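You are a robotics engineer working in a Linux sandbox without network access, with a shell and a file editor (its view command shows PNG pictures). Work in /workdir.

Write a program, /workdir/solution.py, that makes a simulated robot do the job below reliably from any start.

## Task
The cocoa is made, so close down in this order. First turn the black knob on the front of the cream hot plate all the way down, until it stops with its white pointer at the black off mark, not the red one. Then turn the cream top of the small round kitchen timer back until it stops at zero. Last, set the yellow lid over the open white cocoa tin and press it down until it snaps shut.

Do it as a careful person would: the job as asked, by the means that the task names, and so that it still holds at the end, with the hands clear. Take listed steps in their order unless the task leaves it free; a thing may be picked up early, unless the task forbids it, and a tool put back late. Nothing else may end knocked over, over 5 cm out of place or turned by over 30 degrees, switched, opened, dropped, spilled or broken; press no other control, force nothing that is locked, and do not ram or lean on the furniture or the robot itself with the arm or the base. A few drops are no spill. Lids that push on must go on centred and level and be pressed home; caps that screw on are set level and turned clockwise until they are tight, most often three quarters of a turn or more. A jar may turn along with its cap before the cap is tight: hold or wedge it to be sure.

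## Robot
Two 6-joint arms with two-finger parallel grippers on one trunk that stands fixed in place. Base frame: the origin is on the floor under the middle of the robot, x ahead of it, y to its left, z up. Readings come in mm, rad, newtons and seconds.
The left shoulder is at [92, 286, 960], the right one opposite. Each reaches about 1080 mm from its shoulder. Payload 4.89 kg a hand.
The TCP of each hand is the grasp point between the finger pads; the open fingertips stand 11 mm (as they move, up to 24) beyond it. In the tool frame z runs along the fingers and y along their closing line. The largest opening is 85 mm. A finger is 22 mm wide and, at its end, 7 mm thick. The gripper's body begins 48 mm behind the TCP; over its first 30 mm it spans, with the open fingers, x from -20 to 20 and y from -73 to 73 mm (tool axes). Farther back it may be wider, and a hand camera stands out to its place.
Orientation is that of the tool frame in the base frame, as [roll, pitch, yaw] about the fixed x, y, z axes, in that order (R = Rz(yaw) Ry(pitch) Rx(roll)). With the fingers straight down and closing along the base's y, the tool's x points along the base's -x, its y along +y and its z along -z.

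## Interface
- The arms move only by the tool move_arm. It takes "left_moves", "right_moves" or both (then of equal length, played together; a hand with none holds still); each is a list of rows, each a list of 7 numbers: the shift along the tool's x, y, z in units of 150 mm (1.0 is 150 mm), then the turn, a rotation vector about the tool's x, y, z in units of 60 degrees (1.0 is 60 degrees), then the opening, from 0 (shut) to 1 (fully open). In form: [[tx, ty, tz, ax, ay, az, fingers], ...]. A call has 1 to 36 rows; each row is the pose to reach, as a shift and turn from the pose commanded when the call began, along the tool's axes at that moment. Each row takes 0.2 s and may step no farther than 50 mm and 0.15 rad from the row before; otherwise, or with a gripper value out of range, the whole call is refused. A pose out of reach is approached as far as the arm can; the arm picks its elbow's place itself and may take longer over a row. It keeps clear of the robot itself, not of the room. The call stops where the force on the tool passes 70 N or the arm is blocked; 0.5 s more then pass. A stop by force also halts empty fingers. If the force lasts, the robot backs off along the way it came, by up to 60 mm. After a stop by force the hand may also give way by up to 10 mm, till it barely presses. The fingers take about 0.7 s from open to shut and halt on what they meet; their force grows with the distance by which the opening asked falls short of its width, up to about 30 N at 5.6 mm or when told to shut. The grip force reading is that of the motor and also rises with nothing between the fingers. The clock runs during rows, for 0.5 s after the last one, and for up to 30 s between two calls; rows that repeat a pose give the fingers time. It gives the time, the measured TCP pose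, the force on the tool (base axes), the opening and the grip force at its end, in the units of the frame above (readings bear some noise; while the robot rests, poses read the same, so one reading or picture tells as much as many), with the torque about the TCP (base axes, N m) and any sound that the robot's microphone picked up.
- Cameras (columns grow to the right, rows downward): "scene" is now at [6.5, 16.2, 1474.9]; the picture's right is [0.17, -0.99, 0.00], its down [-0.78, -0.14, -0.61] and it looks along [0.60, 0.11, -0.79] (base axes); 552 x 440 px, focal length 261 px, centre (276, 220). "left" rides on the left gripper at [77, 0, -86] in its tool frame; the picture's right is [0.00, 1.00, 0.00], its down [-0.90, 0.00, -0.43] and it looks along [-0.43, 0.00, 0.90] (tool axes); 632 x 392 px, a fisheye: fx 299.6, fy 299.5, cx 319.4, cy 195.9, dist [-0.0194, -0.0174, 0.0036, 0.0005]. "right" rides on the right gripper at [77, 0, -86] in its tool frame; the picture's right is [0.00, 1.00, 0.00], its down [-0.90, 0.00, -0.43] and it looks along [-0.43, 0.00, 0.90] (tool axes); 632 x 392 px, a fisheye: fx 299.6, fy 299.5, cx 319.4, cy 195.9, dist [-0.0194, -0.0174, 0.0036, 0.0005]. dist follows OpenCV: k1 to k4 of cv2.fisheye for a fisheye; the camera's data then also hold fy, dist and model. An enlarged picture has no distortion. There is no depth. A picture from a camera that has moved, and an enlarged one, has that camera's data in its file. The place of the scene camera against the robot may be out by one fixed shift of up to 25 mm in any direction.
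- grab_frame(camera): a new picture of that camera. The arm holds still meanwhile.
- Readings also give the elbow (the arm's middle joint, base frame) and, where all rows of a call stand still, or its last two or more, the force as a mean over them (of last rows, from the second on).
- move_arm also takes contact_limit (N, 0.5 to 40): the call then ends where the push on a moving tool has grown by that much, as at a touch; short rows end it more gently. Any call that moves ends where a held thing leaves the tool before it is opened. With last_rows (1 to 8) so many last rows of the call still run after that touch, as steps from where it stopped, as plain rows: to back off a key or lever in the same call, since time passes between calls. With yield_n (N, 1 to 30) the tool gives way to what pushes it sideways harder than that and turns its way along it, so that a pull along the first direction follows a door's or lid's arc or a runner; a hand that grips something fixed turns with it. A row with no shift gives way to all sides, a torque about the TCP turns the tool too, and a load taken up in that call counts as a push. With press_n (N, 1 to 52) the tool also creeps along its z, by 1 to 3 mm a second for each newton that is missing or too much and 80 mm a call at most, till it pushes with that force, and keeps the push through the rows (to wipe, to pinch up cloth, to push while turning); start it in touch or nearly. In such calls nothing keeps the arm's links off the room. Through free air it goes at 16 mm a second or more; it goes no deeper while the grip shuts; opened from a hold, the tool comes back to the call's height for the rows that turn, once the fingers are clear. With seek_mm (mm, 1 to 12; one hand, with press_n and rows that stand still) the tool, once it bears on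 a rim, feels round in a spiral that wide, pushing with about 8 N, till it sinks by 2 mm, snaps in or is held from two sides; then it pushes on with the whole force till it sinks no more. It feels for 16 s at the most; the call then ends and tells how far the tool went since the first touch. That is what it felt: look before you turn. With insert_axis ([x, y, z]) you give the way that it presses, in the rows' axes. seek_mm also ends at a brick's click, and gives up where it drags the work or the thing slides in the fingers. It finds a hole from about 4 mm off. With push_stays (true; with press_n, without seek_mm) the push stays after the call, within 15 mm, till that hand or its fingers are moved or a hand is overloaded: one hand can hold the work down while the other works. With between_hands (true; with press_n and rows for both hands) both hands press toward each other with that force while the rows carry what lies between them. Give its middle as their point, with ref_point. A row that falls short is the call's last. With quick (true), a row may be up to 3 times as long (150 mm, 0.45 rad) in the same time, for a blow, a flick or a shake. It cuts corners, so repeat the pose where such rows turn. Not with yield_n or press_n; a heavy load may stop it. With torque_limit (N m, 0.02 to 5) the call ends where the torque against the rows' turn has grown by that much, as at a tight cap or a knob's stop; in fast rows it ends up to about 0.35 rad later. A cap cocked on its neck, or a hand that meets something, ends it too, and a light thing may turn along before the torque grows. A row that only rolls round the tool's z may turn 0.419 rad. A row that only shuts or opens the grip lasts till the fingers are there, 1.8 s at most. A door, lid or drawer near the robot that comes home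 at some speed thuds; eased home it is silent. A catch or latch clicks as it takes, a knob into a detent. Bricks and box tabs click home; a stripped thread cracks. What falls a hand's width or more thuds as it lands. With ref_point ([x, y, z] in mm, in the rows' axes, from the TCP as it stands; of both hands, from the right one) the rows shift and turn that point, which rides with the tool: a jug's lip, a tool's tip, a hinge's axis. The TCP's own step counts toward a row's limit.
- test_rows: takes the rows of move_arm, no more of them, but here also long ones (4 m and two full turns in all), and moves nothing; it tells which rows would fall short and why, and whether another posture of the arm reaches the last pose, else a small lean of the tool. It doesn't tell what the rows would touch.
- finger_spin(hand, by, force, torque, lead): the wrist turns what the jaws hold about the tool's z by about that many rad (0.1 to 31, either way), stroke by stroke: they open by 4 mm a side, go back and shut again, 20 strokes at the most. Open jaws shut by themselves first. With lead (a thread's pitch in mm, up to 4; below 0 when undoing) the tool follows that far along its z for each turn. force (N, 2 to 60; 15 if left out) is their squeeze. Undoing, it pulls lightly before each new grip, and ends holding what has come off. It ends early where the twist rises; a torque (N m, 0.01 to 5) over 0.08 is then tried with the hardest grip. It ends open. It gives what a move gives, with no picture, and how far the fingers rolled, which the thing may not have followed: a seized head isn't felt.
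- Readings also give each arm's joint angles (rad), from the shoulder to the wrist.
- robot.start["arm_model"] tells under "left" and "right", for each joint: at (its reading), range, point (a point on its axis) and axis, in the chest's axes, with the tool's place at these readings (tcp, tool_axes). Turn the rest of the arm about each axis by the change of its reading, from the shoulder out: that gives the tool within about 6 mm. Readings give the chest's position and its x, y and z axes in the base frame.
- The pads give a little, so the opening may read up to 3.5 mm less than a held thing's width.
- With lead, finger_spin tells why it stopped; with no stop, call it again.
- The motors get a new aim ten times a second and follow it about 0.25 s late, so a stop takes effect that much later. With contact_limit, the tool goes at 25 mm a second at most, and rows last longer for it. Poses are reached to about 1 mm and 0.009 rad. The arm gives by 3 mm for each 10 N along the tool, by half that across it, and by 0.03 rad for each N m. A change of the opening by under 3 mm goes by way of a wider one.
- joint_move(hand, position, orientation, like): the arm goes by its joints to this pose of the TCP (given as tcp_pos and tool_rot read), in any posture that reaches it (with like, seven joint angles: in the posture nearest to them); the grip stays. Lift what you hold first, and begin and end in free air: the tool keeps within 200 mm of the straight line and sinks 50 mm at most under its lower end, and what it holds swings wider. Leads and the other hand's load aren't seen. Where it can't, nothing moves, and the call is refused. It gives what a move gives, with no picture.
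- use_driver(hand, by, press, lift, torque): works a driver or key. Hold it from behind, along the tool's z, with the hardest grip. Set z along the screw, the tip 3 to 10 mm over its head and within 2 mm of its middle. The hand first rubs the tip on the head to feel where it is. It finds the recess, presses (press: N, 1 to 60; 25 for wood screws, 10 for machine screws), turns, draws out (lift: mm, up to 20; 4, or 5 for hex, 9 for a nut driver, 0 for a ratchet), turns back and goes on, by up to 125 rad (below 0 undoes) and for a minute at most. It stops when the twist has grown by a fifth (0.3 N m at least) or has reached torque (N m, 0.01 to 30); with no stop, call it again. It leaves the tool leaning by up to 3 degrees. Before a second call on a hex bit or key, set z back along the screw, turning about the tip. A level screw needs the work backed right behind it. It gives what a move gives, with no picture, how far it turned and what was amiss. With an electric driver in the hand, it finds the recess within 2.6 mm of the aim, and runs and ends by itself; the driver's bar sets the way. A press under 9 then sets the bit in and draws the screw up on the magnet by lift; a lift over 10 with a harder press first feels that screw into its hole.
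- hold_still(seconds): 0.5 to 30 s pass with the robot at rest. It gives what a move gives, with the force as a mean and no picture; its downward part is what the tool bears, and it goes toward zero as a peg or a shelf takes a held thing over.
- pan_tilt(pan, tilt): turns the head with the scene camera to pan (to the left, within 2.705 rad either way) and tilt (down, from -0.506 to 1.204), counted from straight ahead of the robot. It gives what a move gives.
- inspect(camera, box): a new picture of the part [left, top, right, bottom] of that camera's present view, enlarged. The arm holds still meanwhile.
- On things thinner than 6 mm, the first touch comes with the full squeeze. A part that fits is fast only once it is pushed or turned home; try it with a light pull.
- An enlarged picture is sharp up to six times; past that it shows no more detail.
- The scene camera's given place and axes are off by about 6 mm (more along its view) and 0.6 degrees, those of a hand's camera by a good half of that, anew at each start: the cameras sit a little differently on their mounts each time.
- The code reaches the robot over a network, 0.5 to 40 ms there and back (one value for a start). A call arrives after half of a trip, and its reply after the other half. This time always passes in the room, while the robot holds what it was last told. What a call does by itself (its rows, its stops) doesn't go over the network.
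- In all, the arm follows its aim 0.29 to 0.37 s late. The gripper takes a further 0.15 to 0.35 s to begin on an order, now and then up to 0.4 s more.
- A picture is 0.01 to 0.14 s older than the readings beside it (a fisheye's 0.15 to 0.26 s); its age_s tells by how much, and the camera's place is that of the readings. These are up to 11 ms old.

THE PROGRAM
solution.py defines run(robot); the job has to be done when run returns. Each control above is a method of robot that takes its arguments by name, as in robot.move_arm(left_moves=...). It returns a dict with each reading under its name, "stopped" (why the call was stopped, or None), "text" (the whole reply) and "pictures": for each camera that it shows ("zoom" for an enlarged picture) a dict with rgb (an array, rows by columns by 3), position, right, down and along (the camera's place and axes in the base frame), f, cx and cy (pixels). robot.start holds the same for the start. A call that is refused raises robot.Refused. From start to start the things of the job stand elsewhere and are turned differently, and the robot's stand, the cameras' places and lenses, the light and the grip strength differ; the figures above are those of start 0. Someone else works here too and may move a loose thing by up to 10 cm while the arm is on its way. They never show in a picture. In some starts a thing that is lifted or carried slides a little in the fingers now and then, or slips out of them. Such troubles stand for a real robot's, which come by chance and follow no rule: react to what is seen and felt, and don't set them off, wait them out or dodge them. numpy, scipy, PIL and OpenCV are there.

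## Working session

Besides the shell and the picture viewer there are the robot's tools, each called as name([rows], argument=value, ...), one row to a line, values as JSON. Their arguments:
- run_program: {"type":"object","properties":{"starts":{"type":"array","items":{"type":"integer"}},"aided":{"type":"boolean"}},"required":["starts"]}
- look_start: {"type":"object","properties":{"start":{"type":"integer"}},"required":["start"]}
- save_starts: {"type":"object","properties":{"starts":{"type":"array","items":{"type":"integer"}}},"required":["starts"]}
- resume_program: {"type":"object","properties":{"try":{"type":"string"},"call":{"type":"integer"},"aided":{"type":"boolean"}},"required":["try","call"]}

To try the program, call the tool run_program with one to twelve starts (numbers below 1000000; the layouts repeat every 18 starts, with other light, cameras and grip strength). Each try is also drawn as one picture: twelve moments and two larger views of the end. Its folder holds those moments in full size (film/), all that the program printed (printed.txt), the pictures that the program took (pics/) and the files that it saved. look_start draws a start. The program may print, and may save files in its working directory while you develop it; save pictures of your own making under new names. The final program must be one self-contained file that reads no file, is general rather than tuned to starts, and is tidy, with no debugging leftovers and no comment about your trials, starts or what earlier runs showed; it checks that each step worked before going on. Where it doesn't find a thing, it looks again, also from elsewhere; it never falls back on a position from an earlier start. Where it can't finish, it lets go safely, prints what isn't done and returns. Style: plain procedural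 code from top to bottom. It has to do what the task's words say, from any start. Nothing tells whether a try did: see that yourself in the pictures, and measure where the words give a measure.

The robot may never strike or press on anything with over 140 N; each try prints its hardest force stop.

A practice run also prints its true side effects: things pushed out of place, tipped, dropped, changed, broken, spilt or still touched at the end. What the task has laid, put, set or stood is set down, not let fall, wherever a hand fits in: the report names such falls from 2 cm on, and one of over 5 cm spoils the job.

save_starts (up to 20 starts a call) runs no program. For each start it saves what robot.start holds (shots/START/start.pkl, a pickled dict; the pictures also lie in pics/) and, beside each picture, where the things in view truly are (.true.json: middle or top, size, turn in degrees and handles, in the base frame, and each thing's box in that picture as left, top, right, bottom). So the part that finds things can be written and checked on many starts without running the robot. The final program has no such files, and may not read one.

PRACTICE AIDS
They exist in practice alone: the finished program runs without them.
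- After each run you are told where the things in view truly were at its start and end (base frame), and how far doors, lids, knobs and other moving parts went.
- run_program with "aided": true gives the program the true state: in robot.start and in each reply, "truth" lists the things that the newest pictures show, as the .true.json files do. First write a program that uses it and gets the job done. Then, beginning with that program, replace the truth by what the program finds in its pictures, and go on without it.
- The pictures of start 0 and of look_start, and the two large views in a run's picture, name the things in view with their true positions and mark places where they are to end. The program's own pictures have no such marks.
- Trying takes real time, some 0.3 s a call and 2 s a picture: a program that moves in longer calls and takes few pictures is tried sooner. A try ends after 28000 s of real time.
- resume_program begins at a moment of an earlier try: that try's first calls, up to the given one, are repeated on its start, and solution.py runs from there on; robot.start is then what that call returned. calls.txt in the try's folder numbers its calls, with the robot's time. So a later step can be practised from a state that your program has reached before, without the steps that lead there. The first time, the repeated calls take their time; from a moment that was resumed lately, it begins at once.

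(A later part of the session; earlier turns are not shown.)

resume_program(try="028_start62", call=194)

```text
start 62: the program ran to its end; ended at 394 s after 61 calls; force stops 0; side effects: cocoa tin/cap is still touched; picture: runs/043_start62/film.png
truly, at the start (base frame, mm): dial middle [533.0, -128.0, 788.0], turned to 89.3 degrees (shut 0.0, open 355.0); cocoa tin middle [624.0, 431.0, 803.0], turned -142.0 degrees; kitchen timer middle [533.0, -128.0, 757.0], turned 114.0 degrees; frother whisk middle [725.0, -180.0, 753.0], turned to -0.0 degrees (shut 0.0, open 360.0); frother switch middle [725.0, -60.0, 769.0], slid to 0.0 (shut 0.0, open 8.0); lid middle [570.0, 20.0, 749.0], turned -90.0 degrees; battery milk frother middle [725.0, -49.0, 753.0], turned -90.0 degrees; steel measuring spoon middle [737.0, 167.0, 743.0], turned 75.0 degrees
truly, at the end (base frame, mm): dial middle [533.0, -129.0, 788.0], turned to 0.0 degrees (shut 0.0, open 355.0); cocoa tin middle [627.0, 425.0, 803.0], turned -141.0 degrees; lid middle [628.0, 425.0, 882.0], turned -28.0 degrees; steel measuring spoon middle [737.0, 167.0, 743.0], turned 75.0 degrees; coffee funnel basket middle [942.0, 604.0, 800.0], turned -33.0 degrees; wooden grounds cup middle [937.0, 601.0, 778.0], turned -70.0 degrees; tall tumbler middle [910.0, 190.0, 798.0], turned -90.0 degrees; striped tea towel middle [984.0, 579.0, 741.0]; coffee bean jar middle [931.0, 708.0, 805.0], turned 8.0 degrees; espresso cup middle [880.0, 80.0, 768.0], turned -120.0 degrees; moka pot lid middle [1060.0, 340.0, 836.0], turned to -0.0 degrees (shut 0.0, open 112.0); teaspoon middle [795.0, 60.0, 747.0], turned -80.0 degrees; moka pot top middle [1050.0, 323.0, 787.0], turned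 60.0 degrees
truly, parts that move: dial turns from 0 (shut) to 355 (open) degrees: 89.3 at the start, 0 to 89.3 on the way, 0 at the end; frother whisk turns from 0 (shut) to 360 (open) degrees: -0 at the start, -0 to -0 on the way, -0 at the end; frother switch slides from 0 (shut) to 8 (open) mm: 0 at the start, 0 to 0 on the way, 0 at the end; moka pot lid turns from 0 (shut) to 112 (open) degrees: -0 at the start, -0 to -0 on the way, -0 at the end
-20 True [561.3  19.4 754. ] 85.1 [ 0.7 -0.6 -0.6]
shut 83.7
-14 False [561.5  17.6 762.6] 86.3 [-3.9 -1.5 18.9]
-8 False [562.5  18.3 757.5] 85.5 [-0.7 -0.2  3.4]
shut 85.5
pressed 85.5 False
opened 85.5 False
[628.3 425.2 862.1] [-0.8 -0.2 -0.4] 85.5
[627.9 425.4 866.8] [-0.1  0.4 -0.8] 85.5
[627.5 425.1 872.2] [ 0.3 -0.6 -0.6] 85.5
[627.1 425.3 877.4] [0.9 0.8 0.1] 85.5
[628.3 425.4 882.2] [-0.7 -0.6 -1.5] 85.5
```

```bash
cd /workdir && wc -l main.py && sed -n 1,330p main.py
```

```text
900 main.py
"""Close down after making cocoa: hot plate off, timer back to zero, lid onto the tin.

The head camera finds each thing roughly. A hand camera then fits the thing's outline, after its
own mounting error has been measured from several sides. The right hand works the knob and the
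timer, the left hand the lid. Lengths are in mm and angles in degrees.
"""
from collections import namedtuple
from types import SimpleNamespace

import cv2
import numpy as np
from scipy.ndimage import gaussian_filter1d, grey_closing, median_filter
from scipy.optimize import least_squares
from scipy.spatial.transform import Rotation

X, Y, UP = np.eye(3)
TABLE = 740.0     # height of the table top
HOVER = 885.0     # lowest TCP height at which the fingertips clear the things in front
CARRY = 920.0     # TCP height at which the held lid clears the tin
TRAVEL = 1010.0   # TCP height for crossing the table
REACH = 840.0     # how far from the arm's base the hand can hover at that height
STAND_OFF = 260.0  # how far in front of the knob the hand starts to lean in

# A round thing: the height of its foot, and its shapes as (radius, height) along its axis.
# The first shape is the one that stands out by its colour; a second one gives more edges.
Thing = namedtuple("Thing", "name level shapes")
PLATE = Thing("hot plate", TABLE + 56, [[(51.5, 0), (51, 7)], [(61, -1), (51, 7)]])
KNOB = Thing("knob", TABLE + 32, [[(13.4, 2.5), (13.4, 8.5), (12, 11.5)]])
TIMER = Thing("timer", TABLE, [[(32.2, 34), (32, 46), (30.2, 51), (27, 56), (20, 62)]])
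TIN = Thing("tin", TABLE + 126, [[(38.3, 0)]])
LID = Thing("lid", TABLE, [[(40.5, 13), (40.5, 15.5), (39, 18.5)], [(41, 1), (40.5, 15.5), (39, 18.5)]])

KNOB_OUT = 114.0   # from the middle of the heating disc to the middle of the knob
TIN_RADIUS = 39.0
LID_HEIGHT = 18.0
LID_SEAT = 15.0    # how far the shut lid reaches down over the rim
HALF_OPEN = 42.5   # from the TCP to a pad of the open hand
HALF_FINGER = 11.0  # half the width of a finger
OPEN_TIPS = 11.0   # how far the fingertips reach beyond the TCP, open
SHUT_TIPS = 24.0   # and shut
LOOSE = 0.95       # an opening at which the lid is held but can swivel


class Stuck(Exception):
    """A step cannot be finished."""


# ---------------------------------------------------------------- geometry

def dot(a, b):
    return np.sum(a * b, axis=-1, keepdims=True)


def unit(v):
    return v / np.sqrt(dot(v, v))


def flat(v):
    return v * [1, 1, 0]


def apart(a, b):
    """Distance between two points, seen from above."""
    return np.linalg.norm(flat(a - b), axis=-1)


def at_height(point, z):
    return flat(point) + UP * z


def bearing(v):
    return np.degrees(np.arctan2(v[1], v[0]))


def heading(degrees):
    """Level unit vectors with these bearings."""
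    a = np.radians(degrees)
    return np.stack([np.cos(a), np.sin(a), 0 * a], axis=-1)


def ring(n):
    return heading(np.arange(n) * 360 / n)


def wrap(degrees):
    return (degrees + 180) % 360 - 180


def turn(axis, degrees):
    return Rotation.from_rotvec(axis * np.radians(degrees)).as_matrix()


def down(yaw, lean=0):
    """Tool axes with the fingers down, leaning away from the camera; at yaw 0 that is on the robot's side."""
    return turn(UP, yaw) @ turn(Y, lean) @ np.diag([-1.0, 1.0, -1.0])


def ramp(x, zero, one):
    return np.clip((x - zero) / (one - zero), 0, 1)


def grid(middle, reach, step):
    """Points of a level square grid round a point."""
    ticks = np.arange(-reach, reach + step / 2, step)
    return middle + (ticks[:, None, None] * X + ticks[None, :, None] * Y).reshape(-1, 3)


# ---------------------------------------------------------------- pictures

def camera_axes(pic):
    return np.array([pic["right"], pic["down"], pic["along"]]).T


def remounted(pic, error):
    """The picture with its camera shifted by error[:3] and turned by error[3:], in its own axes."""
    axes = camera_axes(pic)
    right, below, along = (axes @ Rotation.from_rotvec(error[3:]).as_matrix()).T
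    return dict(pic, position=pic["position"] + axes @ error[:3], right=right, down=below, along=along)


def project(pic, points):
    x, y, z = np.moveaxis((points - pic["position"]) @ camera_axes(pic), -1, 0)
    if pic.get("model") == "fisheye":
        r = np.maximum(np.hypot(x, y), 1e-9)
        angle = np.arctan2(r, z)
        scale = angle * np.polyval([*pic["dist"][::-1], 1], angle ** 2) / r
    else:
        scale = 1 / np.maximum(z, 1e-3)
    return np.stack([pic["cx"] + pic["f"] * x * scale, pic["cy"] + pic.get("fy", pic["f"]) * y * scale], axis=-1)


def sample(pic, image, points):
    """Values of an image of this picture at a 2-D array of points in the room."""
    return cv2.remap(image, project(pic, points).astype(np.float32), None, cv2.INTER_LINEAR)


def tones(pic):
    """Log colours, and for each pixel how free of colour and how yellow it is (0 to 1)."""
    rgb = pic["rgb"].astype(np.float32) + 10
    r, g, b = np.moveaxis(rgb, -1, 0)
    return SimpleNamespace(colour=np.log(rgb), red=np.log(r), blue=np.log(b),
                           plain=ramp(np.log(r / b), 0.45, 0.25),
                           yellow=ramp((g - 0.4 * r - 0.6 * b) / g, 0.03, 0.25))


def outline(shape, feet, axis, eye, n):
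    """n points on the outline of a round shape as seen from eye, and the outward normals there."""
    radius, height = np.array(shape).T
    feet = feet[..., None, :]
    view = unit(feet + axis * height.mean() - eye)
    side = unit(np.cross(view, axis + [1e-3, 1e-3, 0]))
    normals = across = ring(n)[:, :1] * side + ring(n)[:, 1:2] * np.cross(side, view)
    for _ in range(3):
        rise = dot(normals, axis)
        outward = normals - rise * axis
        widest = np.argmax(np.sqrt(dot(outward, outward)) * radius + rise * height, axis=-1)[..., None]
        points = feet + unit(outward) * radius[widest] + axis * height[widest]
        normals = unit(across - view * dot(across, points - eye) / dot(view, points - eye))
    return points, normals


def likeness(pic, thing, feet, axis=UP):
    """For each place in feet, how much the picture looks like the thing standing there (up to 1)."""
    tone = tones(pic)
    rim, out = outline(thing.shapes[0], feet, axis, pic["position"], 24)
    middle = rim.mean(axis=1, keepdims=True)
    inside = np.concatenate([middle + (rim - middle) * part for part in (0.3, 0.6, 0.85)], axis=1)
    if thing is LID:
        return sample(pic, tone.yellow, inside).mean(1) - sample(pic, tone.yellow, rim + 7 * out).mean(1)
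    plain = sample(pic, tone.plain, inside).mean(1)
    shades = sample(pic, tone.blue, inside)
    shade = np.median(shades, axis=1, keepdims=True)
    if thing is TIN:
        change = sample(pic, tone.colour, rim + 7 * out) - sample(pic, tone.colour, rim - 7 * out)
        return plain * ramp(np.linalg.norm(change, axis=-1), 0.1, 0.35).mean(1) ** 2
    if thing is TIMER:
        darker = ramp(shade - sample(pic, tone.blue, rim + 5 * out), 0.05, 0.4)
        return plain ** 2 * np.exp(-2.5 * shades.std(1)) * darker.mean(1) ** 3
    around = rim + out * (22 if thing is PLATE else 4)
    cream = sample(pic, tone.plain, around) * ramp(sample(pic, tone.blue, around) - shade, 0.3, 0.8)
    if thing is PLATE:
        return (plain - shades.std(1)) * cream.mean(1) ** 2
    return plain * (2 * cream.mean(1) - ramp(shades - shade, 0.2, 0.6).mean(1))


def label_likeness(pic, mouths):
    """How much the wall under each of these tin mouths looks like the white label, from the side."""
    tone = tones(pic)
    front = unit(flat(pic["position"] - mouths))[:, None]

    def wall(image, angles, depths, radius=39):
        angle, depth = (m.reshape(-1, 1) for m in np.meshgrid(np.radians(angles), depths))
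        outward = np.cos(angle) * front + np.sin(angle) * np.cross(front, UP)
        return sample(pic, image, mouths[:, None] + radius * outward - UP * depth)

    angles, depths = [-55, -25, 0, 25, 55], [31, 51, 71, 91, 111]
    label = wall(tone.blue, angles, depths)
    white = np.percentile(label, 65, axis=1, keepdims=True)
    mouth = np.median(sample(pic, tone.blue, mouths[:, None] + 28 * ring(12)), axis=1)
    score = ramp(white[:, 0] - mouth, -0.1, 0.2) * wall(tone.plain, angles, depths).mean(1)
    score *= ramp(label - white, -0.8, -0.3).mean(1)
    for border in ((angles, [6]), (angles, [126], 50), ([-90], depths, 48), ([90], depths, 48)):
        score *= 0.2 + 0.8 * ramp(white - wall(tone.blue, *border), 0.1, 0.5).mean(1)
    return score


def best_places(places, scores, count, least):
    """The highest-scoring places that lie well apart, best first."""
    found = []
    while len(found) < count and scores.max() > least:
        found.append(places[scores.argmax()])
        scores = np.where(apart(places, found[-1]) > 80, scores, 0)
    return found


def edge_strengths(pic, thing, foot, axis, steps):
    """Outline points, their normals, and how strong an edge lies at each step along each normal."""
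    tone = tones(pic)
    image = tone.yellow if thing is LID else -tone.red if thing in (KNOB, PLATE) else tone.blue
    points, normals = np.hstack([outline(shape, foot, axis, pic["position"], 90) for shape in thing.shapes])
    across = sample(pic, image, points[:, None] + normals[:, None] * steps[:, None])
    order = 2 if thing is TIN else 1  # the tin's rim is a bright line; other outlines are steps
    return points, normals, -gaussian_filter1d(across, 6, order=order) * 10 ** order


def fit_outline(pic, thing, foot, axis=UP, may_tilt=False):
    """Pull the thing's outline onto the edges in the picture: foot, axis, share of it that fits."""
    steps = np.arange(-150, 151) / 10
    sight = foot + axis * mid_height(thing) - pic["position"]
    side = unit(np.cross(sight, UP + 1e-3 * X))
    shifts = grid(np.zeros(3), 8.4, 0.6)[:, :2] @ [side, unit(np.cross(side, sight))]
    shifts = (shifts + np.linspace(-0.08, 0.08, 13)[:, None, None] * sight).reshape(-1, 3)
    _, normals, edge = edge_strengths(pic, thing, foot, axis, steps)
    columns = np.clip(np.round(10 * shifts @ normals.T).astype(int) + 150, 0, 300)
    votes = np.clip(edge, 0, 0.3)[np.arange(len(edge)), columns].sum(1)
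    foot = foot + shifts[votes.argmax()]

    stiffness = np.array([0.02] * 3 + [3 if may_tilt else 1000] * 3)
    for reach in (2.5, 2, 1.5):
        points, normals, edge = edge_strengths(pic, thing, foot, axis, steps)
        edge *= np.abs(steps) <= reach
        seen = edge.max(1) > 0.06
        offsets = steps[edge.argmax(1)][seen]
        slopes = np.hstack([normals, np.cross(points - foot, normals)])[seen]
        change = least_squares(lambda x: np.r_[slopes @ x - offsets, stiffness * x], np.zeros(6),
                               loss="cauchy", f_scale=0.4).x
        foot, axis = foot + change[:3], Rotation.from_rotvec(change[3:]).apply(axis)
    fits = np.abs(slopes @ change - offsets) < np.clip(0.004 * np.linalg.norm(sight), 0.7, 1.2)
    return foot, axis, fits.sum() / len(points)


def mid_height(thing):
    return np.mean([height for _, height in thing.shapes[0]])


def locate(pic, thing, places, axis=UP):
    """The foot of the thing, which stands near one of these places, or None if it is not seen."""
    eye, lift = pic["position"], axis * mid_height(thing)
    for place in best_places(places, likeness(pic, thing, places, axis), 3, 0.15):
        foot, _, fitting = fit_outline(pic, thing, place, axis)
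        sight = foot + lift - eye
        stretch = (thing.level + lift[2] - eye[2]) / sight[2]
        if fitting > (0.35 if thing is KNOB else 0.5) and abs(stretch - 1) < 0.12:
            return eye + sight * stretch - lift
    return None


def mounting_error(views, level):
    """Camera error that makes all views (picture, point) show one point at this height, or None."""
    def misses(x):
        rows = [x[:6] / [2.5, 2.5, 5, 0.005, 0.005, 0.005]]
        for pic, point in views:
            true = remounted(pic, x[:6])
            sight = camera_axes(true) @ camera_axes(pic).T @ (point - pic["position"])
            miss = true["position"] + sight - [x[6], x[7], level]
            in_depth = dot(miss, unit(sight)) * unit(sight)
            rows.append((miss - in_depth) / 0.3 + in_depth / 1.5)
        return np.concatenate(rows)

    best = least_squares(misses, np.r_[np.zeros(6), views[-1][1][:2]], x_scale="jac")
    return best.x[:6] if np.abs(best.fun[6:]).max() < 4 else None


# ---------------------------------------------------------------- moving

def new_arm(robot, side):
    base = np.array(robot.start["arm_model"][side]["point"][0], dtype=float)
    return SimpleNamespace(robot=robot, side=side, base=base, reply=robot.start,
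                           mount=np.zeros(6), snapped=False, lid_from=None)


def note(arm, reply):
    """Keep the readings of a reply, and whether the lid was heard to snap."""
    arm.reply = reply
    arm.snapped |= "snap" in str(reply.get("heard"))


def reading(arm, name):
    return np.array(arm.reply[f"{arm.side}_{name}"], dtype=float)


def pose(arm):
    return reading(arm, "tcp_pos"), Rotation.from_euler("xyz", reading(arm, "tool_rot")).as_matrix()


def follow(arm, poses, opening, **options):
    """One call through these poses; False if it was stopped on the way."""
    here, axes = pose(arm)
    rows = [[*((place - here) @ axes / 150).tolist(),
             *(Rotation.from_matrix(axes.T @ tool).as_rotvec(degrees=True) / 60).tolist(), opening]
            for place, tool in poses]
    note(arm, arm.robot.move_arm(**{f"{arm.side}_moves": rows}, **options))
    return not arm.reply["stopped"]


def stay(arm, opening, rows=1, **options):
    """Stand still, to work the fingers or to press."""
    return follow(arm, [pose(arm)] * rows, opening, **options)


def slide(arm, place, tool, opening, step=40.0, **options):
    """Go straight to a pose in rows of this length; False if stopped on the way."""
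    here, axes = pose(arm)
    spin = Rotation.from_matrix(tool @ axes.T).as_rotvec()
    count = int(max(np.linalg.norm(place - here) / step, np.linalg.norm(spin) / 0.13)) + 1
    poses = [(here + (place - here) * part, Rotation.from_rotvec(spin * part).as_matrix() @ axes)
             for part in np.arange(1, count + 1) / count]
    return all(follow(arm, poses[first:first + 30], opening, **options) for first in range(0, count, 30))
```

```bash
cd /workdir && sed -n 330,640p main.py
```

```text
def move(arm, place, tool, opening, step=40.0, within=6.0):
    """Go to a pose through free air, correcting until the hand is this near to it."""
    for _ in range(4):
        if not slide(arm, place, tool, opening, step):
            raise Stuck(f"a move {arm.reply['stopped']}")
        if np.linalg.norm(pose(arm)[0] - place) < within:
            return
    if np.linalg.norm(pose(arm)[0] - place) > 6:
        raise Stuck(f"the {arm.side} hand could not get to {np.round(place)}")


def easy_yaw(arm, place):
    """The yaw that leaves the wrist in the middle of its range when the hand is over this place."""
    return bearing(place - arm.base) + 15 * np.sign(arm.base[1])


def present_yaw(arm):
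    place, axes = pose(arm)
    middle = easy_yaw(arm, place)
    return middle + wrap(bearing(axes[:, 1]) - 90 - middle)


def cross(arm, place, yaw, opening, step=40.0):
    """Go straight to a place, fingers down, turning the way round that the wrist allows."""
    start = present_yaw(arm)
    if abs(yaw - start) > 150:
        move(arm, (pose(arm)[0] + place) / 2, down((start + yaw) / 2), opening, step)
    move(arm, place, down(yaw), opening, step)


def hover(arm, place, yaw):
    """Bring the open hand to a place, fingers down, crossing high if it is not already near."""
    here, axes = pose(arm)
    far = apart(here, place) > 120
    clear = TRAVEL if far else np.clip(place[2], HOVER, TRAVEL)
    if here[2] < clear - 30:
        move(arm, at_height(here, clear), axes, 1.0)
    if place[2] < clear - 30:
        cross(arm, at_height(place, clear), yaw, 1.0)
    cross(arm, place, yaw, 1.0)


def park(arm):
    """Out to the side, clear of the table's things and of the head camera's view."""
    hover(arm, np.array([480, 520 * np.sign(arm.base[1]), 1100]), 0)


# ---------------------------------------------------------------- finding things

def look(arm):
    note(arm, arm.robot.hold_still(seconds=0.5))
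    return remounted(arm.robot.grab_frame(camera=arm.side)["pictures"][arm.side], arm.mount)


def look_closer(arm, pic, point, half):
    """An enlarged picture of the part of pic within this many pixels of the point."""
    height, width = pic["rgb"].shape[:2]
    u, v = np.clip(project(pic, point), half, [width - half, height - half]).astype(int).tolist()
    reply = arm.robot.inspect(camera=arm.side, box=[u - half, v - half, u + half, v + half])
    return remounted(reply["pictures"]["zoom"], arm.mount)


def see(pic, thing, guess, reach=120):
    return locate(pic, thing, grid(at_height(guess, thing.level), reach, 4))


def guesses(arm, thing):
    """Likely places of the thing: as the head sees it, then as the hand sees it from high up."""
    places = grid(np.array([750, 75, thing.level]), 520, 6.5)
    ahead = (KNOB_OUT + STAND_OFF) * X if thing is PLATE else 0
    places = places[(places[:, 0] > 280) & (apart(places - ahead, arm.base) < REACH)]
    for pan in (5, -10):
        park(arm)
        arm.robot.pan_tilt(pan=float(np.radians(pan)), tilt=0.85)
        pic = arm.robot.grab_frame(camera="scene")["pictures"]["scene"]
        scores = likeness(pic, thing, places)
        if thing is TIN:
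            scores *= label_likeness(pic, places)
        yield from best_places(places, scores, 2, 0.2)
    for x in (420, 640):
        hover(arm, np.array([x, 150 * np.sign(arm.base[1]), 1150]), 0)
        yield from best_places(places, likeness(look(arm), thing, places), 2, 0.4)


def find(arm, thing, last_seen=None):
    """Bring the hand over a thing that stands on the table, and return the place of its foot."""
    def look_from_above(guess):
        hover(arm, at_height(guess, TRAVEL), easy_yaw(arm, guess))
        return see(look(arm), thing, guess)

    foot = None if last_seen is None else look_from_above(last_seen)
    if foot is not None:
        return foot
    for guess in guesses(arm, thing):
        foot = look_from_above(guess)
        if foot is not None:
            return foot
    raise Stuck(f"the {thing.name} is nowhere to be seen")


def calibrate(arm, thing):
    """Find the thing and measure the hand camera's mounting error by viewing it from four sides."""
    foot = None
    low = max(HOVER, thing.level + 45)
    for _ in range(4):
        foot = find(arm, thing, foot)
        views = []
        for side, shift, rise in ((-135, 55, 50), (-45, 0, 0), (45, 55, 50), (135, 0, 0)):
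            yaw = easy_yaw(arm, foot) + side
            hover(arm, at_height(foot + shift * heading(yaw), low + rise), yaw)
            pic = look(arm)
            seen = see(pic, thing, foot, 20)
            if seen is not None:
                views.append((pic, fit_outline(pic, thing, seen)[0] + UP * mid_height(thing)))
        error = mounting_error(views, thing.level + mid_height(thing)) if len(views) >= 3 else None
        if error is not None:
            arm.mount = error
            return foot
    raise Stuck(f"the views of the {thing.name} do not agree")


# ---------------------------------------------------------------- the hot plate

def knob_pose(knob, facing, swing, back):
    """Tool pose that leans in to the knob from above, swung clockwise about the knob's axis."""
    swung = turn(-facing, swing)
    tool = swung @ turn(np.cross(facing, UP), -35) @ down(bearing(-facing))
    return knob - swung @ (6 * UP) - tool[:, 2] * (22 + back), tool


def see_knob(pic, guess):
    """Middle of the knob and the way that the hot plate faces, or None."""
    disc = see(pic, PLATE, guess)
    if disc is None:
        return None
    places = grid(at_height(disc, KNOB.level), KNOB_OUT + 15, 2)
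    places = places[(np.abs(apart(places, disc) - KNOB_OUT) < 15) & (places[:, 0] < disc[0] - 70)]
    knob = locate(pic, KNOB, places, unit(flat(pic["position"] - disc)))
    if knob is None:
        return None
    facing = unit(flat(knob - disc))
    knob = locate(pic, KNOB, knob[None], facing)
    return None if knob is None else (knob, facing)


def face_knob(arm):
    """Find the hot plate and bring the hand in front of its knob: knob, facing, last picture."""
    for guess in guesses(arm, PLATE):
        facing = -X
        knob = at_height(guess + KNOB_OUT * facing, KNOB.level)
        hover(arm, at_height(knob + STAND_OFF * facing, TRAVEL), 0)
        for back in (260, 170, 80):
            move(arm, *knob_pose(knob, facing, 0, back), 1.0)
            pic = look(arm)
            seen = see_knob(pic, knob - KNOB_OUT * facing)
            if seen is None:
                move(arm, *knob_pose(knob, facing, 0, 300), 1.0)
                break
            knob, facing = seen
        else:
            return knob, facing, pic
    raise Stuck("the hot plate's knob is nowhere to be seen")


def turn_to_off(arm, pic, knob, facing):
    """Clockwise angle from the white pointer to the black mark that does not pass the red one."""
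    zoom = look_closer(arm, pic, knob, 75)
    rgb = zoom["rgb"].astype(np.float32)
    spots = grid(np.zeros(3), 11, 0.12)
    spots = spots[np.linalg.norm(spots, axis=1) < 11, :2]
    face = knob + 10 * facing + spots @ [UP, np.cross(UP, facing)]
    white = sample(zoom, rgb.min(axis=2), face[None])[0]
    bar = spots[white > (np.percentile(white, 99) + np.median(white)) / 2]
    _, (length, width), (along, _) = np.linalg.svd(bar - bar.mean(0), full_matrices=False)
    pointer = bearing(along * (along @ bar.mean(0)))

    def redness(angle):
        sideways = turn(-facing, angle) @ UP
        patch = knob - 14 * facing + np.arange(20, 38, 0.3)[:, None, None] * sideways \
            + np.arange(-6, 6, 0.3)[:, None] * UP
        return np.percentile(sample(zoom, rgb[..., 0] - rgb[..., 1], patch), 95)

    black, red = sorted((90, 270), key=redness)
    if length < 3.5 * width or redness(red) < redness(black) + 15:
        raise Stuck("the knob's pointer or marks cannot be made out")
    return (black - red) % 360 - (pointer - red) % 360


def twist_knob(arm, knob, facing, angle):
    """Turn the knob in short strokes, with a grip so light that it slips at the stop."""
    way = np.sign(angle)
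    start = 2 - 14 * way
    move(arm, *knob_pose(knob, facing, start, 40), 0.5, within=0.8)
    if slide(arm, *knob_pose(knob, facing, start, 0), 0.5, step=5, contact_limit=6):
        count = int(np.ceil(abs(angle) / 28))
        for _ in range(count):
            move(arm, *knob_pose(knob, facing, start, 0), 0.45, within=0.8)
            stay(arm, 0.28)
            swings = start + np.minimum(np.arange(2, 36, 2), abs(angle) / count) * way
            follow(arm, [knob_pose(knob, facing, swing, 0) for swing in swings], 0.28)
            stay(arm, 0.45)
    place, tool = pose(arm)
    move(arm, place - 40 * tool[:, 2], tool, 0.45)


def turn_off_hot_plate(arm):
    knob, facing, pic = face_knob(arm)
    left = turn_to_off(arm, pic, knob, facing)
    way = np.copysign(1, left)
    for _ in range(5):
        twist_knob(arm, knob, facing, left + 12 * way)
        move(arm, *knob_pose(knob, facing, 0, 80), 1.0)
        pic = look(arm)
        seen = see_knob(pic, knob - KNOB_OUT * facing)
        if seen is None:
            move(arm, *knob_pose(knob, facing, 0, 300), 1.0)
            knob, facing, pic = face_knob(arm)
        else:
            knob, facing = seen
        left = turn_to_off(arm, pic, knob, facing)
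        if left * way < 1.2:
            move(arm, *knob_pose(knob, facing, 0, 300), 1.0)
            return
    raise Stuck("the knob's pointer does not get to the off mark")


# ---------------------------------------------------------------- the timer

def read_timer(arm, foot):
    """Angle from the 0 of the scale to the red mark, viewed all round; None if it is not clear."""
    clock = np.arange(0, 360, 0.25)
    ink, red = np.zeros(len(clock)), np.zeros(len(clock))
    for side in (135, 45, -45, -135):
        yaw = easy_yaw(arm, foot) + side
        hover(arm, at_height(foot - 50 * heading(yaw), HOVER), yaw)
        pic = look(arm)
        seen = see(pic, TIMER, foot, 12)
        if seen is None or apart(seen, foot) > 4:
            return None
        zoom = look_closer(arm, pic, seen + 40 * UP, 62)
        wall = fit_outline(zoom, TIMER, seen)[0] + 31.5 * heading(clock)[:, None]
        r, g, _ = np.moveaxis(tones(zoom).colour, -1, 0)
        numerals = sample(zoom, g, wall + np.arange(41.5, 46, 0.25)[:, None] * UP)
        redness = sample(zoom, r - g, wall + np.arange(23, 29, 0.5)[:, None] * UP).mean(1)
        near = np.abs(wrap(clock - yaw - 180)) < 46
        ink[near] = ramp(grey_closing(numerals.max(1), 21, mode="wrap") - numerals.min(1), 0.12, 0.3)[near]
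        red[near] = (redness - median_filter(redness, 61, mode="wrap"))[near]

    # The scale has a narrow 0, wide numerals at 10, 20, 40 and 50 minutes, and none at 30.
    printed = np.abs(wrap(clock)) < 3.75
    for minutes in (10, 20, 40, 50):
        printed |= np.abs(wrap(clock - 6 * minutes)) < 7.5
    match = [np.corrcoef(ink, np.roll(printed, shift))[0, 1] for shift in range(len(clock))]
    red = gaussian_filter1d(red, 6, mode="wrap")
    if not (np.max(match) > 0.85 and red.max() > 0.05):
        return None
    return (clock[red.argmax()] - clock[np.argmax(match)] + 4) % 360 - 4


def twist_timer(arm, foot, angle):
    """Turn the top back, pressing down so that the table holds the timer's base."""
    yaw = easy_yaw(arm, foot) - angle / 2
    hover(arm, at_height(foot, HOVER), yaw)
    move(arm, foot + 95 * UP, down(yaw), 1.0, within=0.8)
    seen = see(look(arm), TIMER, foot, 12)
    if seen is not None and apart(seen, foot) < 4 \
            and slide(arm, seen + 57 * UP, down(yaw), 1.0, step=5, contact_limit=6):
        stay(arm, 0.0)
        if abs(reading(arm, "width") - 62) < 5:
            press = float(min(12, 0.6 * reading(arm, "grip_force")))
            stay(arm, 0.0, rows=6, press_n=press)
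            place, tool = pose(arm)
            follow(arm, [(place, turn(UP, part) @ tool) for part in np.linspace(0, angle, 36)], 0.0, press_n=press)
        stay(arm, 1.0)
    place, tool = pose(arm)
    move(arm, at_height(place, HOVER), tool, 1.0)


def zero_timer(arm, foot):
    turned = False
    for _ in range(8):
        foot = find(arm, TIMER, foot)
        left = read_timer(arm, foot)
        if left is None:
            continue
        if turned and left < 2:
            return foot
        twist_timer(arm, foot, min(left + 4, 120))
        turned = True
    raise Stuck("the timer's scale does not show zero")


# ---------------------------------------------------------------- the lid

def hook_pose(anchor, tool, point, beyond, height, tilt):
    """Tilted pose that has a point of the tool beyond (along the closing line) and above the anchor."""
    tilted = turn(np.cross(tool[:, 1], UP), -tilt) @ tool
    return anchor + tool[:, 1] * beyond + UP * height - tilted @ point, tilted


def hook(arm, anchor, tool, point, way, opening):
    """Lead a point of the tool gently through a list of (beyond, height, tilt); False at a touch."""
    move(arm, *hook_pose(anchor, tool, point, *way[0]), opening, step=10, within=0.8)
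    steps = np.concatenate([np.linspace(a, b, n + 1)[1:] for a, b, n in zip(way, way[1:], (6, 6, 16, 4))])
    return follow(arm, [hook_pose(anchor, tool, point, *step) for step in steps], opening, contact_limit=4)


def roomy_yaw(arm, lid, others):
    """A yaw for gripping the lid that keeps the camera and the knuckles away from other things."""
    yaws = easy_yaw(arm, lid) + np.arange(-130, 131, 10)
```

```bash
cd /workdir && sed -n 640,960p main.py; cat tail.py; cat tl.sh; cat lidlog.sh; cat tmp/wedge.py; cat tmp/flip.py
```

```text
    yaws = easy_yaw(arm, lid) + np.arange(-130, 131, 10)
    room = [min(apart(lid + down(yaw) @ part, others).min() for part in (95 * X, 65 * Y, -65 * Y))
            for yaw in yaws]
    return yaws[np.argmax(np.minimum(room, 130) - 0.01 * np.abs(yaws - yaws.mean()))]


def lid_below(arm, lid, yaw, height):
    """Bring the open hand this high over the lid and see exactly where the lid lies."""
    move(arm, lid + height * UP, down(yaw), 1.0, step=25)
    seen = see(look(arm), LID, lid, 12)
    if seen is None or apart(seen, lid) > 10:
        raise Stuck("the lid is not where it was seen")
    return seen


def lies_open_side_up(arm, lid, yaw):
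    """Feel with the fingertips whether the lid is hollow from above."""
    move(arm, lid + 60 * UP, down(yaw), 0.1, step=10)
    hollow = slide(arm, lid + (SHUT_TIPS + 9) * UP, down(yaw), 0.1, step=2, contact_limit=4)
    move(arm, lid + 60 * UP, down(yaw), 0.1)
    return hollow


def grip_lid(arm, lid, yaw, lean=0):
    """The fingers barely pass the skirt, so one nudges the lid aside before the other comes down."""
    arm.lid_from = lid, yaw
    for twist in (0, 11, 5.5, 17, -5.5, -11):
        lid = lid_below(arm, lid, yaw + twist, 45)
        tool = down(yaw + twist, lean)
        tip = HALF_OPEN * Y - tool[2] * (np.abs(tool[2]) @ [HALF_FINGER, 0, OPEN_TIPS])
        way = [(3.5, 25, 9), (3.5, 8, 9), (-2, 8, 9), (-2, 8, 0), (-2, 4, 0)]
        if hook(arm, lid + HALF_OPEN * tool[:, 1], tool, tip, way, 1.0) and holds_lid(arm):
            return
    raise Stuck("the fingers do not get round the lid")


def holds_lid(arm):
    """Shut the hand and feel whether the lid is in it."""
    stay(arm, 0.0)
    return reading(arm, "width") > 70


def lay_flat(arm, lid, yaw):
    """Lower the loosely held lid onto the table, which squares it in the fingers."""
    slide(arm, lid + 15 * UP, down(yaw), LOOSE, step=2, contact_limit=15)


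def turn_lid_over(arm, lid, others):
    """Grip the lid from low at one side, roll it past upright, and let it swivel down flat."""
    ahead = easy_yaw(arm, lid)

    def room(side):
        wrist = lid + 220 * heading(ahead + side)
        forearm = wrist + 150 * heading(bearing(wrist - arm.base) + 130)
        return min(150, *(apart(part, others).min() for part in ((lid + wrist) / 2, wrist, forearm)))

    side = max((90, -90, 75, -75, 60, -60, 45, -45), key=room)
    hover(arm, at_height(lid, HOVER), ahead + side)
    grip_lid(arm, lid, ahead + side, lean=66)
    place, tool = pose(arm)
    for roll in np.sign(side) * np.array([0, 90, 180]):
        move(arm, at_height(place, HOVER - 20), tool @ turn(UP, roll), 0.0, step=25)
    yaw = bearing(tool[:, 1]) + 90
    move(arm, lid + 60 * UP, down(yaw, -54), 0.0, step=15)
    slide(arm, lid + 30 * UP, down(yaw, -54), 0.0, step=3, contact_limit=3)
    lid = lid - 20 * heading(yaw)
    slide(arm, lid + 18 * UP, down(yaw, -34), LOOSE, step=1.5)
    lay_flat(arm, lid, yaw)


def pick_up_lid(arm, lid, others, may_have_fallen):
    yaw = roomy_yaw(arm, lid, others)
    hover(arm, at_height(lid, HOVER), yaw)
    lid = lid_below(arm, lid, yaw, HOVER - TABLE)
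    if may_have_fallen and lies_open_side_up(arm, lid, yaw):
        turn_lid_over(arm, lid, others)
    else:
        grip_lid(arm, lid, yaw)


def see_held_lid(arm, pic):
    """Foot of the lid in tool axes, if it sits squarely in the fingers."""
    place, tool = pose(arm)
    feet = place + (grid(np.zeros(3), 16, 2)[:, [0, 2, 1]] + 15 * UP) @ tool.T
    scores = likeness(pic, LID, feet, -tool[:, 2])
    if scores.max() < 0.6 or reading(arm, "width") < 70:
        raise Stuck("the lid has left the fingers")
    foot, axis, _ = fit_outline(pic, LID, feet[scores.argmax()], -tool[:, 2], may_tilt=True)
    if -axis @ tool[:, 2] < np.cos(np.radians(6)):
        raise Stuck("the lid has tilted in the fingers")
    return (foot - place) @ tool


def lid_depth(arm):
    """How far the held lid reaches below the height of the tin's rim."""
    held = see_held_lid(arm, look(arm))
    place, tool = pose(arm)
    return TIN.level - (place + tool @ held)[2]


def carry(arm, place, yaw):
    """Lift the held lid just clear of the tin and take it across."""
    if not holds_lid(arm):
        raise Stuck("the lid is not in the hand")
    here, axes = pose(arm)
    move(arm, at_height(here, CARRY), axes, 0.0, step=25)
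    cross(arm, at_height(place, CARRY), yaw, 0.0, step=25)


def set_lid(arm, tin):
    """Hook the held lid over the far side of the rim, level it and press it down."""
    yaw = easy_yaw(arm, tin)
    tool = down(yaw)
    for _ in range(3):
        carry(arm, tin + 55 * heading(yaw), yaw)
        pic = look(arm)
        before, tin = tin, see(pic, TIN, tin)
        if tin is None:
            raise Stuck("the tin is not where it was seen")
        if apart(tin, before) < 10:
            break

    rim, held = tin + TIN_RADIUS * tool[:, 1], see_held_lid(arm, pic)
    way = [(6, 6, 13), (6, -5, 13), (-3.5, -5, 13), (-6, -7, 0), (-6, -10, 0)]
    move(arm, *hook_pose(rim, tool, held + TIN_RADIUS * Y, 6, 16, 13), 0.0, step=15)
    held = see_held_lid(arm, look(arm))
    hook(arm, rim, tool, held + TIN_RADIUS * Y, way, 0.0)
    if pose(arm)[1][2, 2] > -0.998 or lid_depth(arm) < 7:
        raise Stuck("the lid does not go over the rim")
    stay(arm, 0.0, rows=8, press_n=15)
    borne = reading(arm, "contact_force")[2] > 5
    if not (arm.snapped or borne and abs(lid_depth(arm) - LID_SEAT) < 5):
        raise Stuck("the lid does not sit on the tin")
    return at_height(pose(arm)[0] + tool @ held, TIN.level)


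def take_lid_back(arm):
    """Lay the held lid on the table where it was picked up."""
    lid, yaw = arm.lid_from
    carry(arm, lid, yaw)
    move(arm, lid + 60 * UP, down(yaw), 0.0, step=15)
    lay_flat(arm, lid, yaw)


def release(arm):
    stay(arm, 1.0)
    place, tool = pose(arm)
    slide(arm, place - 30 * tool[:, 2], tool, 1.0, step=5)


def let_go(arm):
    """Open the hand, first taking the lid back if it is in there."""
    try:
        if arm.lid_from is not None and not arm.snapped and holds_lid(arm):
            take_lid_back(arm)
    except Stuck as trouble:
        print(f"Could not take the lid back: {trouble}.")
    release(arm)


def see_lid_on_tin(arm, tin):
    """Middle of the lid's top if it lies on the tin, level or not, else None."""
    hover(arm, at_height(tin, TIN.level + 70), easy_yaw(arm, tin))
    pic = look(arm)
    feet = grid(tin - LID_SEAT / 2 * UP, 45, 3)
    scores = likeness(pic, LID, feet)
    foot, axis, fitting = fit_outline(pic, LID, feet[scores.argmax()], may_tilt=True)
    there = scores.max() > 0.6 and fitting > 0.4 and abs(foot[2] - feet[0, 2]) < 15
    return foot + LID_HEIGHT * axis if there else None


def press_home(arm, top):
    """Press the middle of the lid with the fingertips until it has snapped; False if it is askew."""
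    tool = pose(arm)[1]
    home = at_height(top, TIN.level - LID_SEAT + LID_HEIGHT + SHUT_TIPS)
    move(arm, home + 30 * UP, tool, 0.2, within=1.0)
    slide(arm, home - 6 * UP, tool, 0.2, step=2, contact_limit=4)
    for force in (25, 35, 45):
        stay(arm, 0.2, rows=8, press_n=force)
        askew = pose(arm)[0][2] > home[2] + 3
        if askew or arm.snapped:
            break
    slide(arm, home + 50 * UP, tool, 0.2, step=10)
    if not (askew or arm.snapped):
        raise Stuck("the lid is down on the tin but was not heard to snap")
    return not askew


def push_lid_on(arm, top, tin):
    """Push an overhanging lid against the rim, then stroke its raised side down over the rim."""
    out = unit(flat(top - tin))
    yaw = easy_yaw(arm, tin)
    tool = down(yaw + wrap(2 * (bearing(out) - yaw)) / 2)
    move(arm, at_height(top + 65 * out, TIN.level + 70), tool, 0.1)
    move(arm, at_height(top + 65 * out, TIN.level + 10), tool, 0.1, step=10)
    slide(arm, tin + 50 * out + 10 * UP, tool, 0.1, step=1, contact_limit=3)
    slide(arm, tin + 60 * out + 65 * UP, tool, 0.1, step=10)
    move(arm, tin - 22 * out + 65 * UP, tool, 0.1)
    slide(arm, tin - 22 * out + 25 * UP, tool, 0.1, step=2, contact_limit=3)
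    slide(arm, pose(arm)[0] - 8 * out, tool, 0.1, step=0.4, press_n=6)
    slide(arm, pose(arm)[0] + 30 * UP, tool, 0.1, step=10)


def shut_lid(arm, tin):
    """Get the lid that lies on the tin snapped shut; False if it does not lie there."""
    for _ in range(5):
        top = see_lid_on_tin(arm, tin)
        if top is None:
            return False
        if press_home(arm, top):
            return True
        push_lid_on(arm, top, tin)
    raise Stuck("the lid stays askew on the tin")


def close_tin(arm, timer):
    tin = calibrate(arm, TIN)
    lid = None
    for attempt in range(10):
        wedged = attempt > 0 and holds_lid(arm)  # the lid can stick even between the open fingers
        lid = lid if wedged else find(arm, LID, lid)
        try:
            if wedged:
                take_lid_back(arm)
            else:
                pick_up_lid(arm, lid, np.array([tin, timer]), attempt > 0)
            tin = set_lid(arm, tin)
            release(arm)
        except Stuck as trouble:
            print(f"Trying again because {trouble}.")
            let_go(arm)
        if shut_lid(arm, tin):
            return
        tin = find(arm, TIN, tin)
    raise Stuck("the lid could not be set on the tin")


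# ---------------------------------------------------------------- the job

def run(robot):
    left, right = new_arm(robot, "left"), new_arm(robot, "right")
    to_do = ["turn the hot plate off", "turn the timer back to zero", "snap the lid onto the tin"]
    try:
        park(left)
        timer = calibrate(right, TIMER)
        turn_off_hot_plate(right)
        print("Done:", to_do.pop(0))
        timer = zero_timer(right, timer)
        print("Done:", to_do.pop(0))
        park(right)
        close_tin(left, timer)
        print("Done:", to_do.pop(0))
        park(left)
    except (Stuck, robot.Refused) as trouble:
        print(f"Stopped because {trouble}. Not done: {'; '.join(to_do) or 'clear the hands'}.")
        for arm in (right, left):
            try:
                let_go(arm)
                park(arm)
            except (Stuck, robot.Refused) as trouble:
                print(f"The {arm.side} hand is not clear: {trouble}.")


# ---- development tracing (not part of the final program)
import time as _time
np.set_printoptions(precision=1, suppress=True, linewidth=200)
_arms = []
def _log(t):
    with open("trace.txt", "a") as f: f.write(t + "\n")
def _fmt(v):
    if isinstance(v, SimpleNamespace): return v.side[0].upper()
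    if isinstance(v, Thing): return v.name
    if isinstance(v, dict): return "pic"
    if isinstance(v, np.ndarray): return str(v) if v.size <= 6 else "."
    if isinstance(v, (tuple, list)): return "(" + ",".join(_fmt(x) for x in v) + ")" if len(v) < 4 else ".."
    if isinstance(v, (float, np.floating)): return "%.1f" % v
    return str(v)
def _now():
    return max([a.reply["time_s"] for a in _arms] + [0])
def _trace(name):
    f = globals()[name]
    def g(*a, **k):
        r = f(*a, **k)
        _log("%5.0f %s(%s) -> %s" % (_now(), name, ",".join(_fmt(x) for x in a), _fmt(r)))
        return r
    globals()[name] = g
for _n in ("see", "find", "mounting_error", "see_knob", "turn_to_off", "read_timer", "twist_timer", "see_held_lid", "grip_lid", "lies_open_side_up", "turn_lid_over",
           "set_lid", "lid_depth", "see_lid_on_tin", "press_home", "push_lid_on", "let_go", "take_lid_back", "holds_lid"):
    if _n in globals(): _trace(_n)
_new_arm = new_arm
def new_arm(robot, side):
    _arms.append(_new_arm(robot, side)); return _arms[-1]
_follow = follow
def follow(arm, poses, opening, **o):
    r = _follow(arm, poses, opening, **o)
    if not r or o or arm.reply.get("heard"):
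        _log("%5.0f   follow %s n=%d open=%.2f %s -> tcp %s miss %s F %s M %s w %.1f g %.1f stop=%s heard=%s" % (
            _now(), arm.side[0], len(poses), opening, o, pose(arm)[0], pose(arm)[0] - poses[-1][0], reading(arm, "contact_force"),
            np.round(100 * reading(arm, "moment")), reading(arm, "width"), reading(arm, "grip_force"), arm.reply["stopped"], arm.reply.get("heard")))
    return r
cat $(ls -d runs/* | tail -1)/trace.txt | sed -e 's/stop=stopped in row/ST/; s/(left hand): the force on the tool.*heard/ heard/; s/(left hand): the held thing left the tool.*heard/ DROP heard/; s/heard=None//; s/stop=None//; s/follow l //; s/see_held_lid(L,pic)/held/; s/contact_limit/cl/; s/  */ /g' | cut -c1-170
for d in "$@"; do echo "== $d"; sed -n '/see(pic,lid/,$p' runs/$d/trace.txt | grep "follow\|held_lid\|lid_on_tin\|press_home" | sed -e 's/stop=stopped in row/ST/; s/(left hand): the force on the tool.*heard/ heard/; s/(left hand): the held thing left the tool.*heard/ DROP heard/; s/heard=None//; s/stop=None//; s/follow l //; s/tcp \[[^]]*\] //; s/see_held_lid(L,pic)/held/; s/contact_limit/cl/; s/  */ /g' | cut -c1-150; done

def run(robot):
    robot.start.setdefault("arm_model", {"left": {"point": [[60, 420, 0]]}})
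    arm = new_arm(robot, "left")
    arm.mount = np.array([2.26173787698472, 3.6319443554578044, -0.06414982360692605, -0.0036533307955483726, 0.0015753679241803376, 0.0005316842321377437])
    tin = np.array([623.6, 431.6, 866.])
    lid = np.array([560, 20, 740.])
    arm.lid_from = lid, -20
    let_go(arm)
    for yaw in (-20, -14, -8, -2, -26, -11, -17, -5):
        lid = lid_below(arm, lid, yaw, 45)
        tool = down(yaw); tip = np.array([0, HALF_OPEN, OPEN_TIPS])
        way = [(3.5, 25, 9), (3.5, 8, 9), (-2, 8, 9), (-2, 8, 0), (-2, 4, 0)]
        ok = hook(arm, lid + HALF_OPEN * tool[:, 1], tool, tip, way, 1.0)
        if not ok:
            slide(arm, lid + 15 * UP - 2 * tool[:, 1], tool, 1.0, step=1, contact_limit=20)
        print(yaw, ok, pose(arm)[0], reading(arm, "width"), reading(arm, "contact_force"))
        if pose(arm)[0][2] < 758:
            holds_lid(arm); print("shut", reading(arm, "width"))
            if reading(arm, "width") > 85.35: break
            stay(arm, 1.0)
    else:
        return
    tin = set_lid(arm, tin)
    print("pressed", reading(arm, "width"), arm.snapped)
    stay(arm, 1.0)
    print("opened", reading(arm, "width"), arm.snapped)
    for k in range(5):
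        slide(arm, pose(arm)[0] + 5 * UP, pose(arm)[1], 1.0, step=5)
        note(arm, robot.hold_still(seconds=2))
        print(pose(arm)[0], reading(arm, "contact_force"), reading(arm, "width"))

def run(robot):
    robot.start.setdefault("arm_model", {"left": {"point": [[60, 420, 0]]}})
    arm = new_arm(robot, "left")
    arm.mount = np.array([2.26173787698472, 3.6319443554578044, -0.06414982360692605, -0.0036533307955483726, 0.0015753679241803376, 0.0005316842321377437])
    others = np.array([[623.6, 431.6, 866.], [533, -129, 740]])
    lid = np.array([560, 20, 740.])
    arm.lid_from = lid + 15 * UP, down(-20)
    put_lid_back(arm)
    lid = find(arm, LID, lid)
    for k in range(N):
        try:
            turn_lid_over(arm, lid, others)
        except Stuck as e:
            print(e); put_lid_back(arm)
        lid = find(arm, LID, lid)
        yaw = roomy_yaw(arm, lid, others)
        hover(arm, at_height(lid, HOVER), yaw)
        print(lid, lies_open_side_up(arm, lid, yaw))
```

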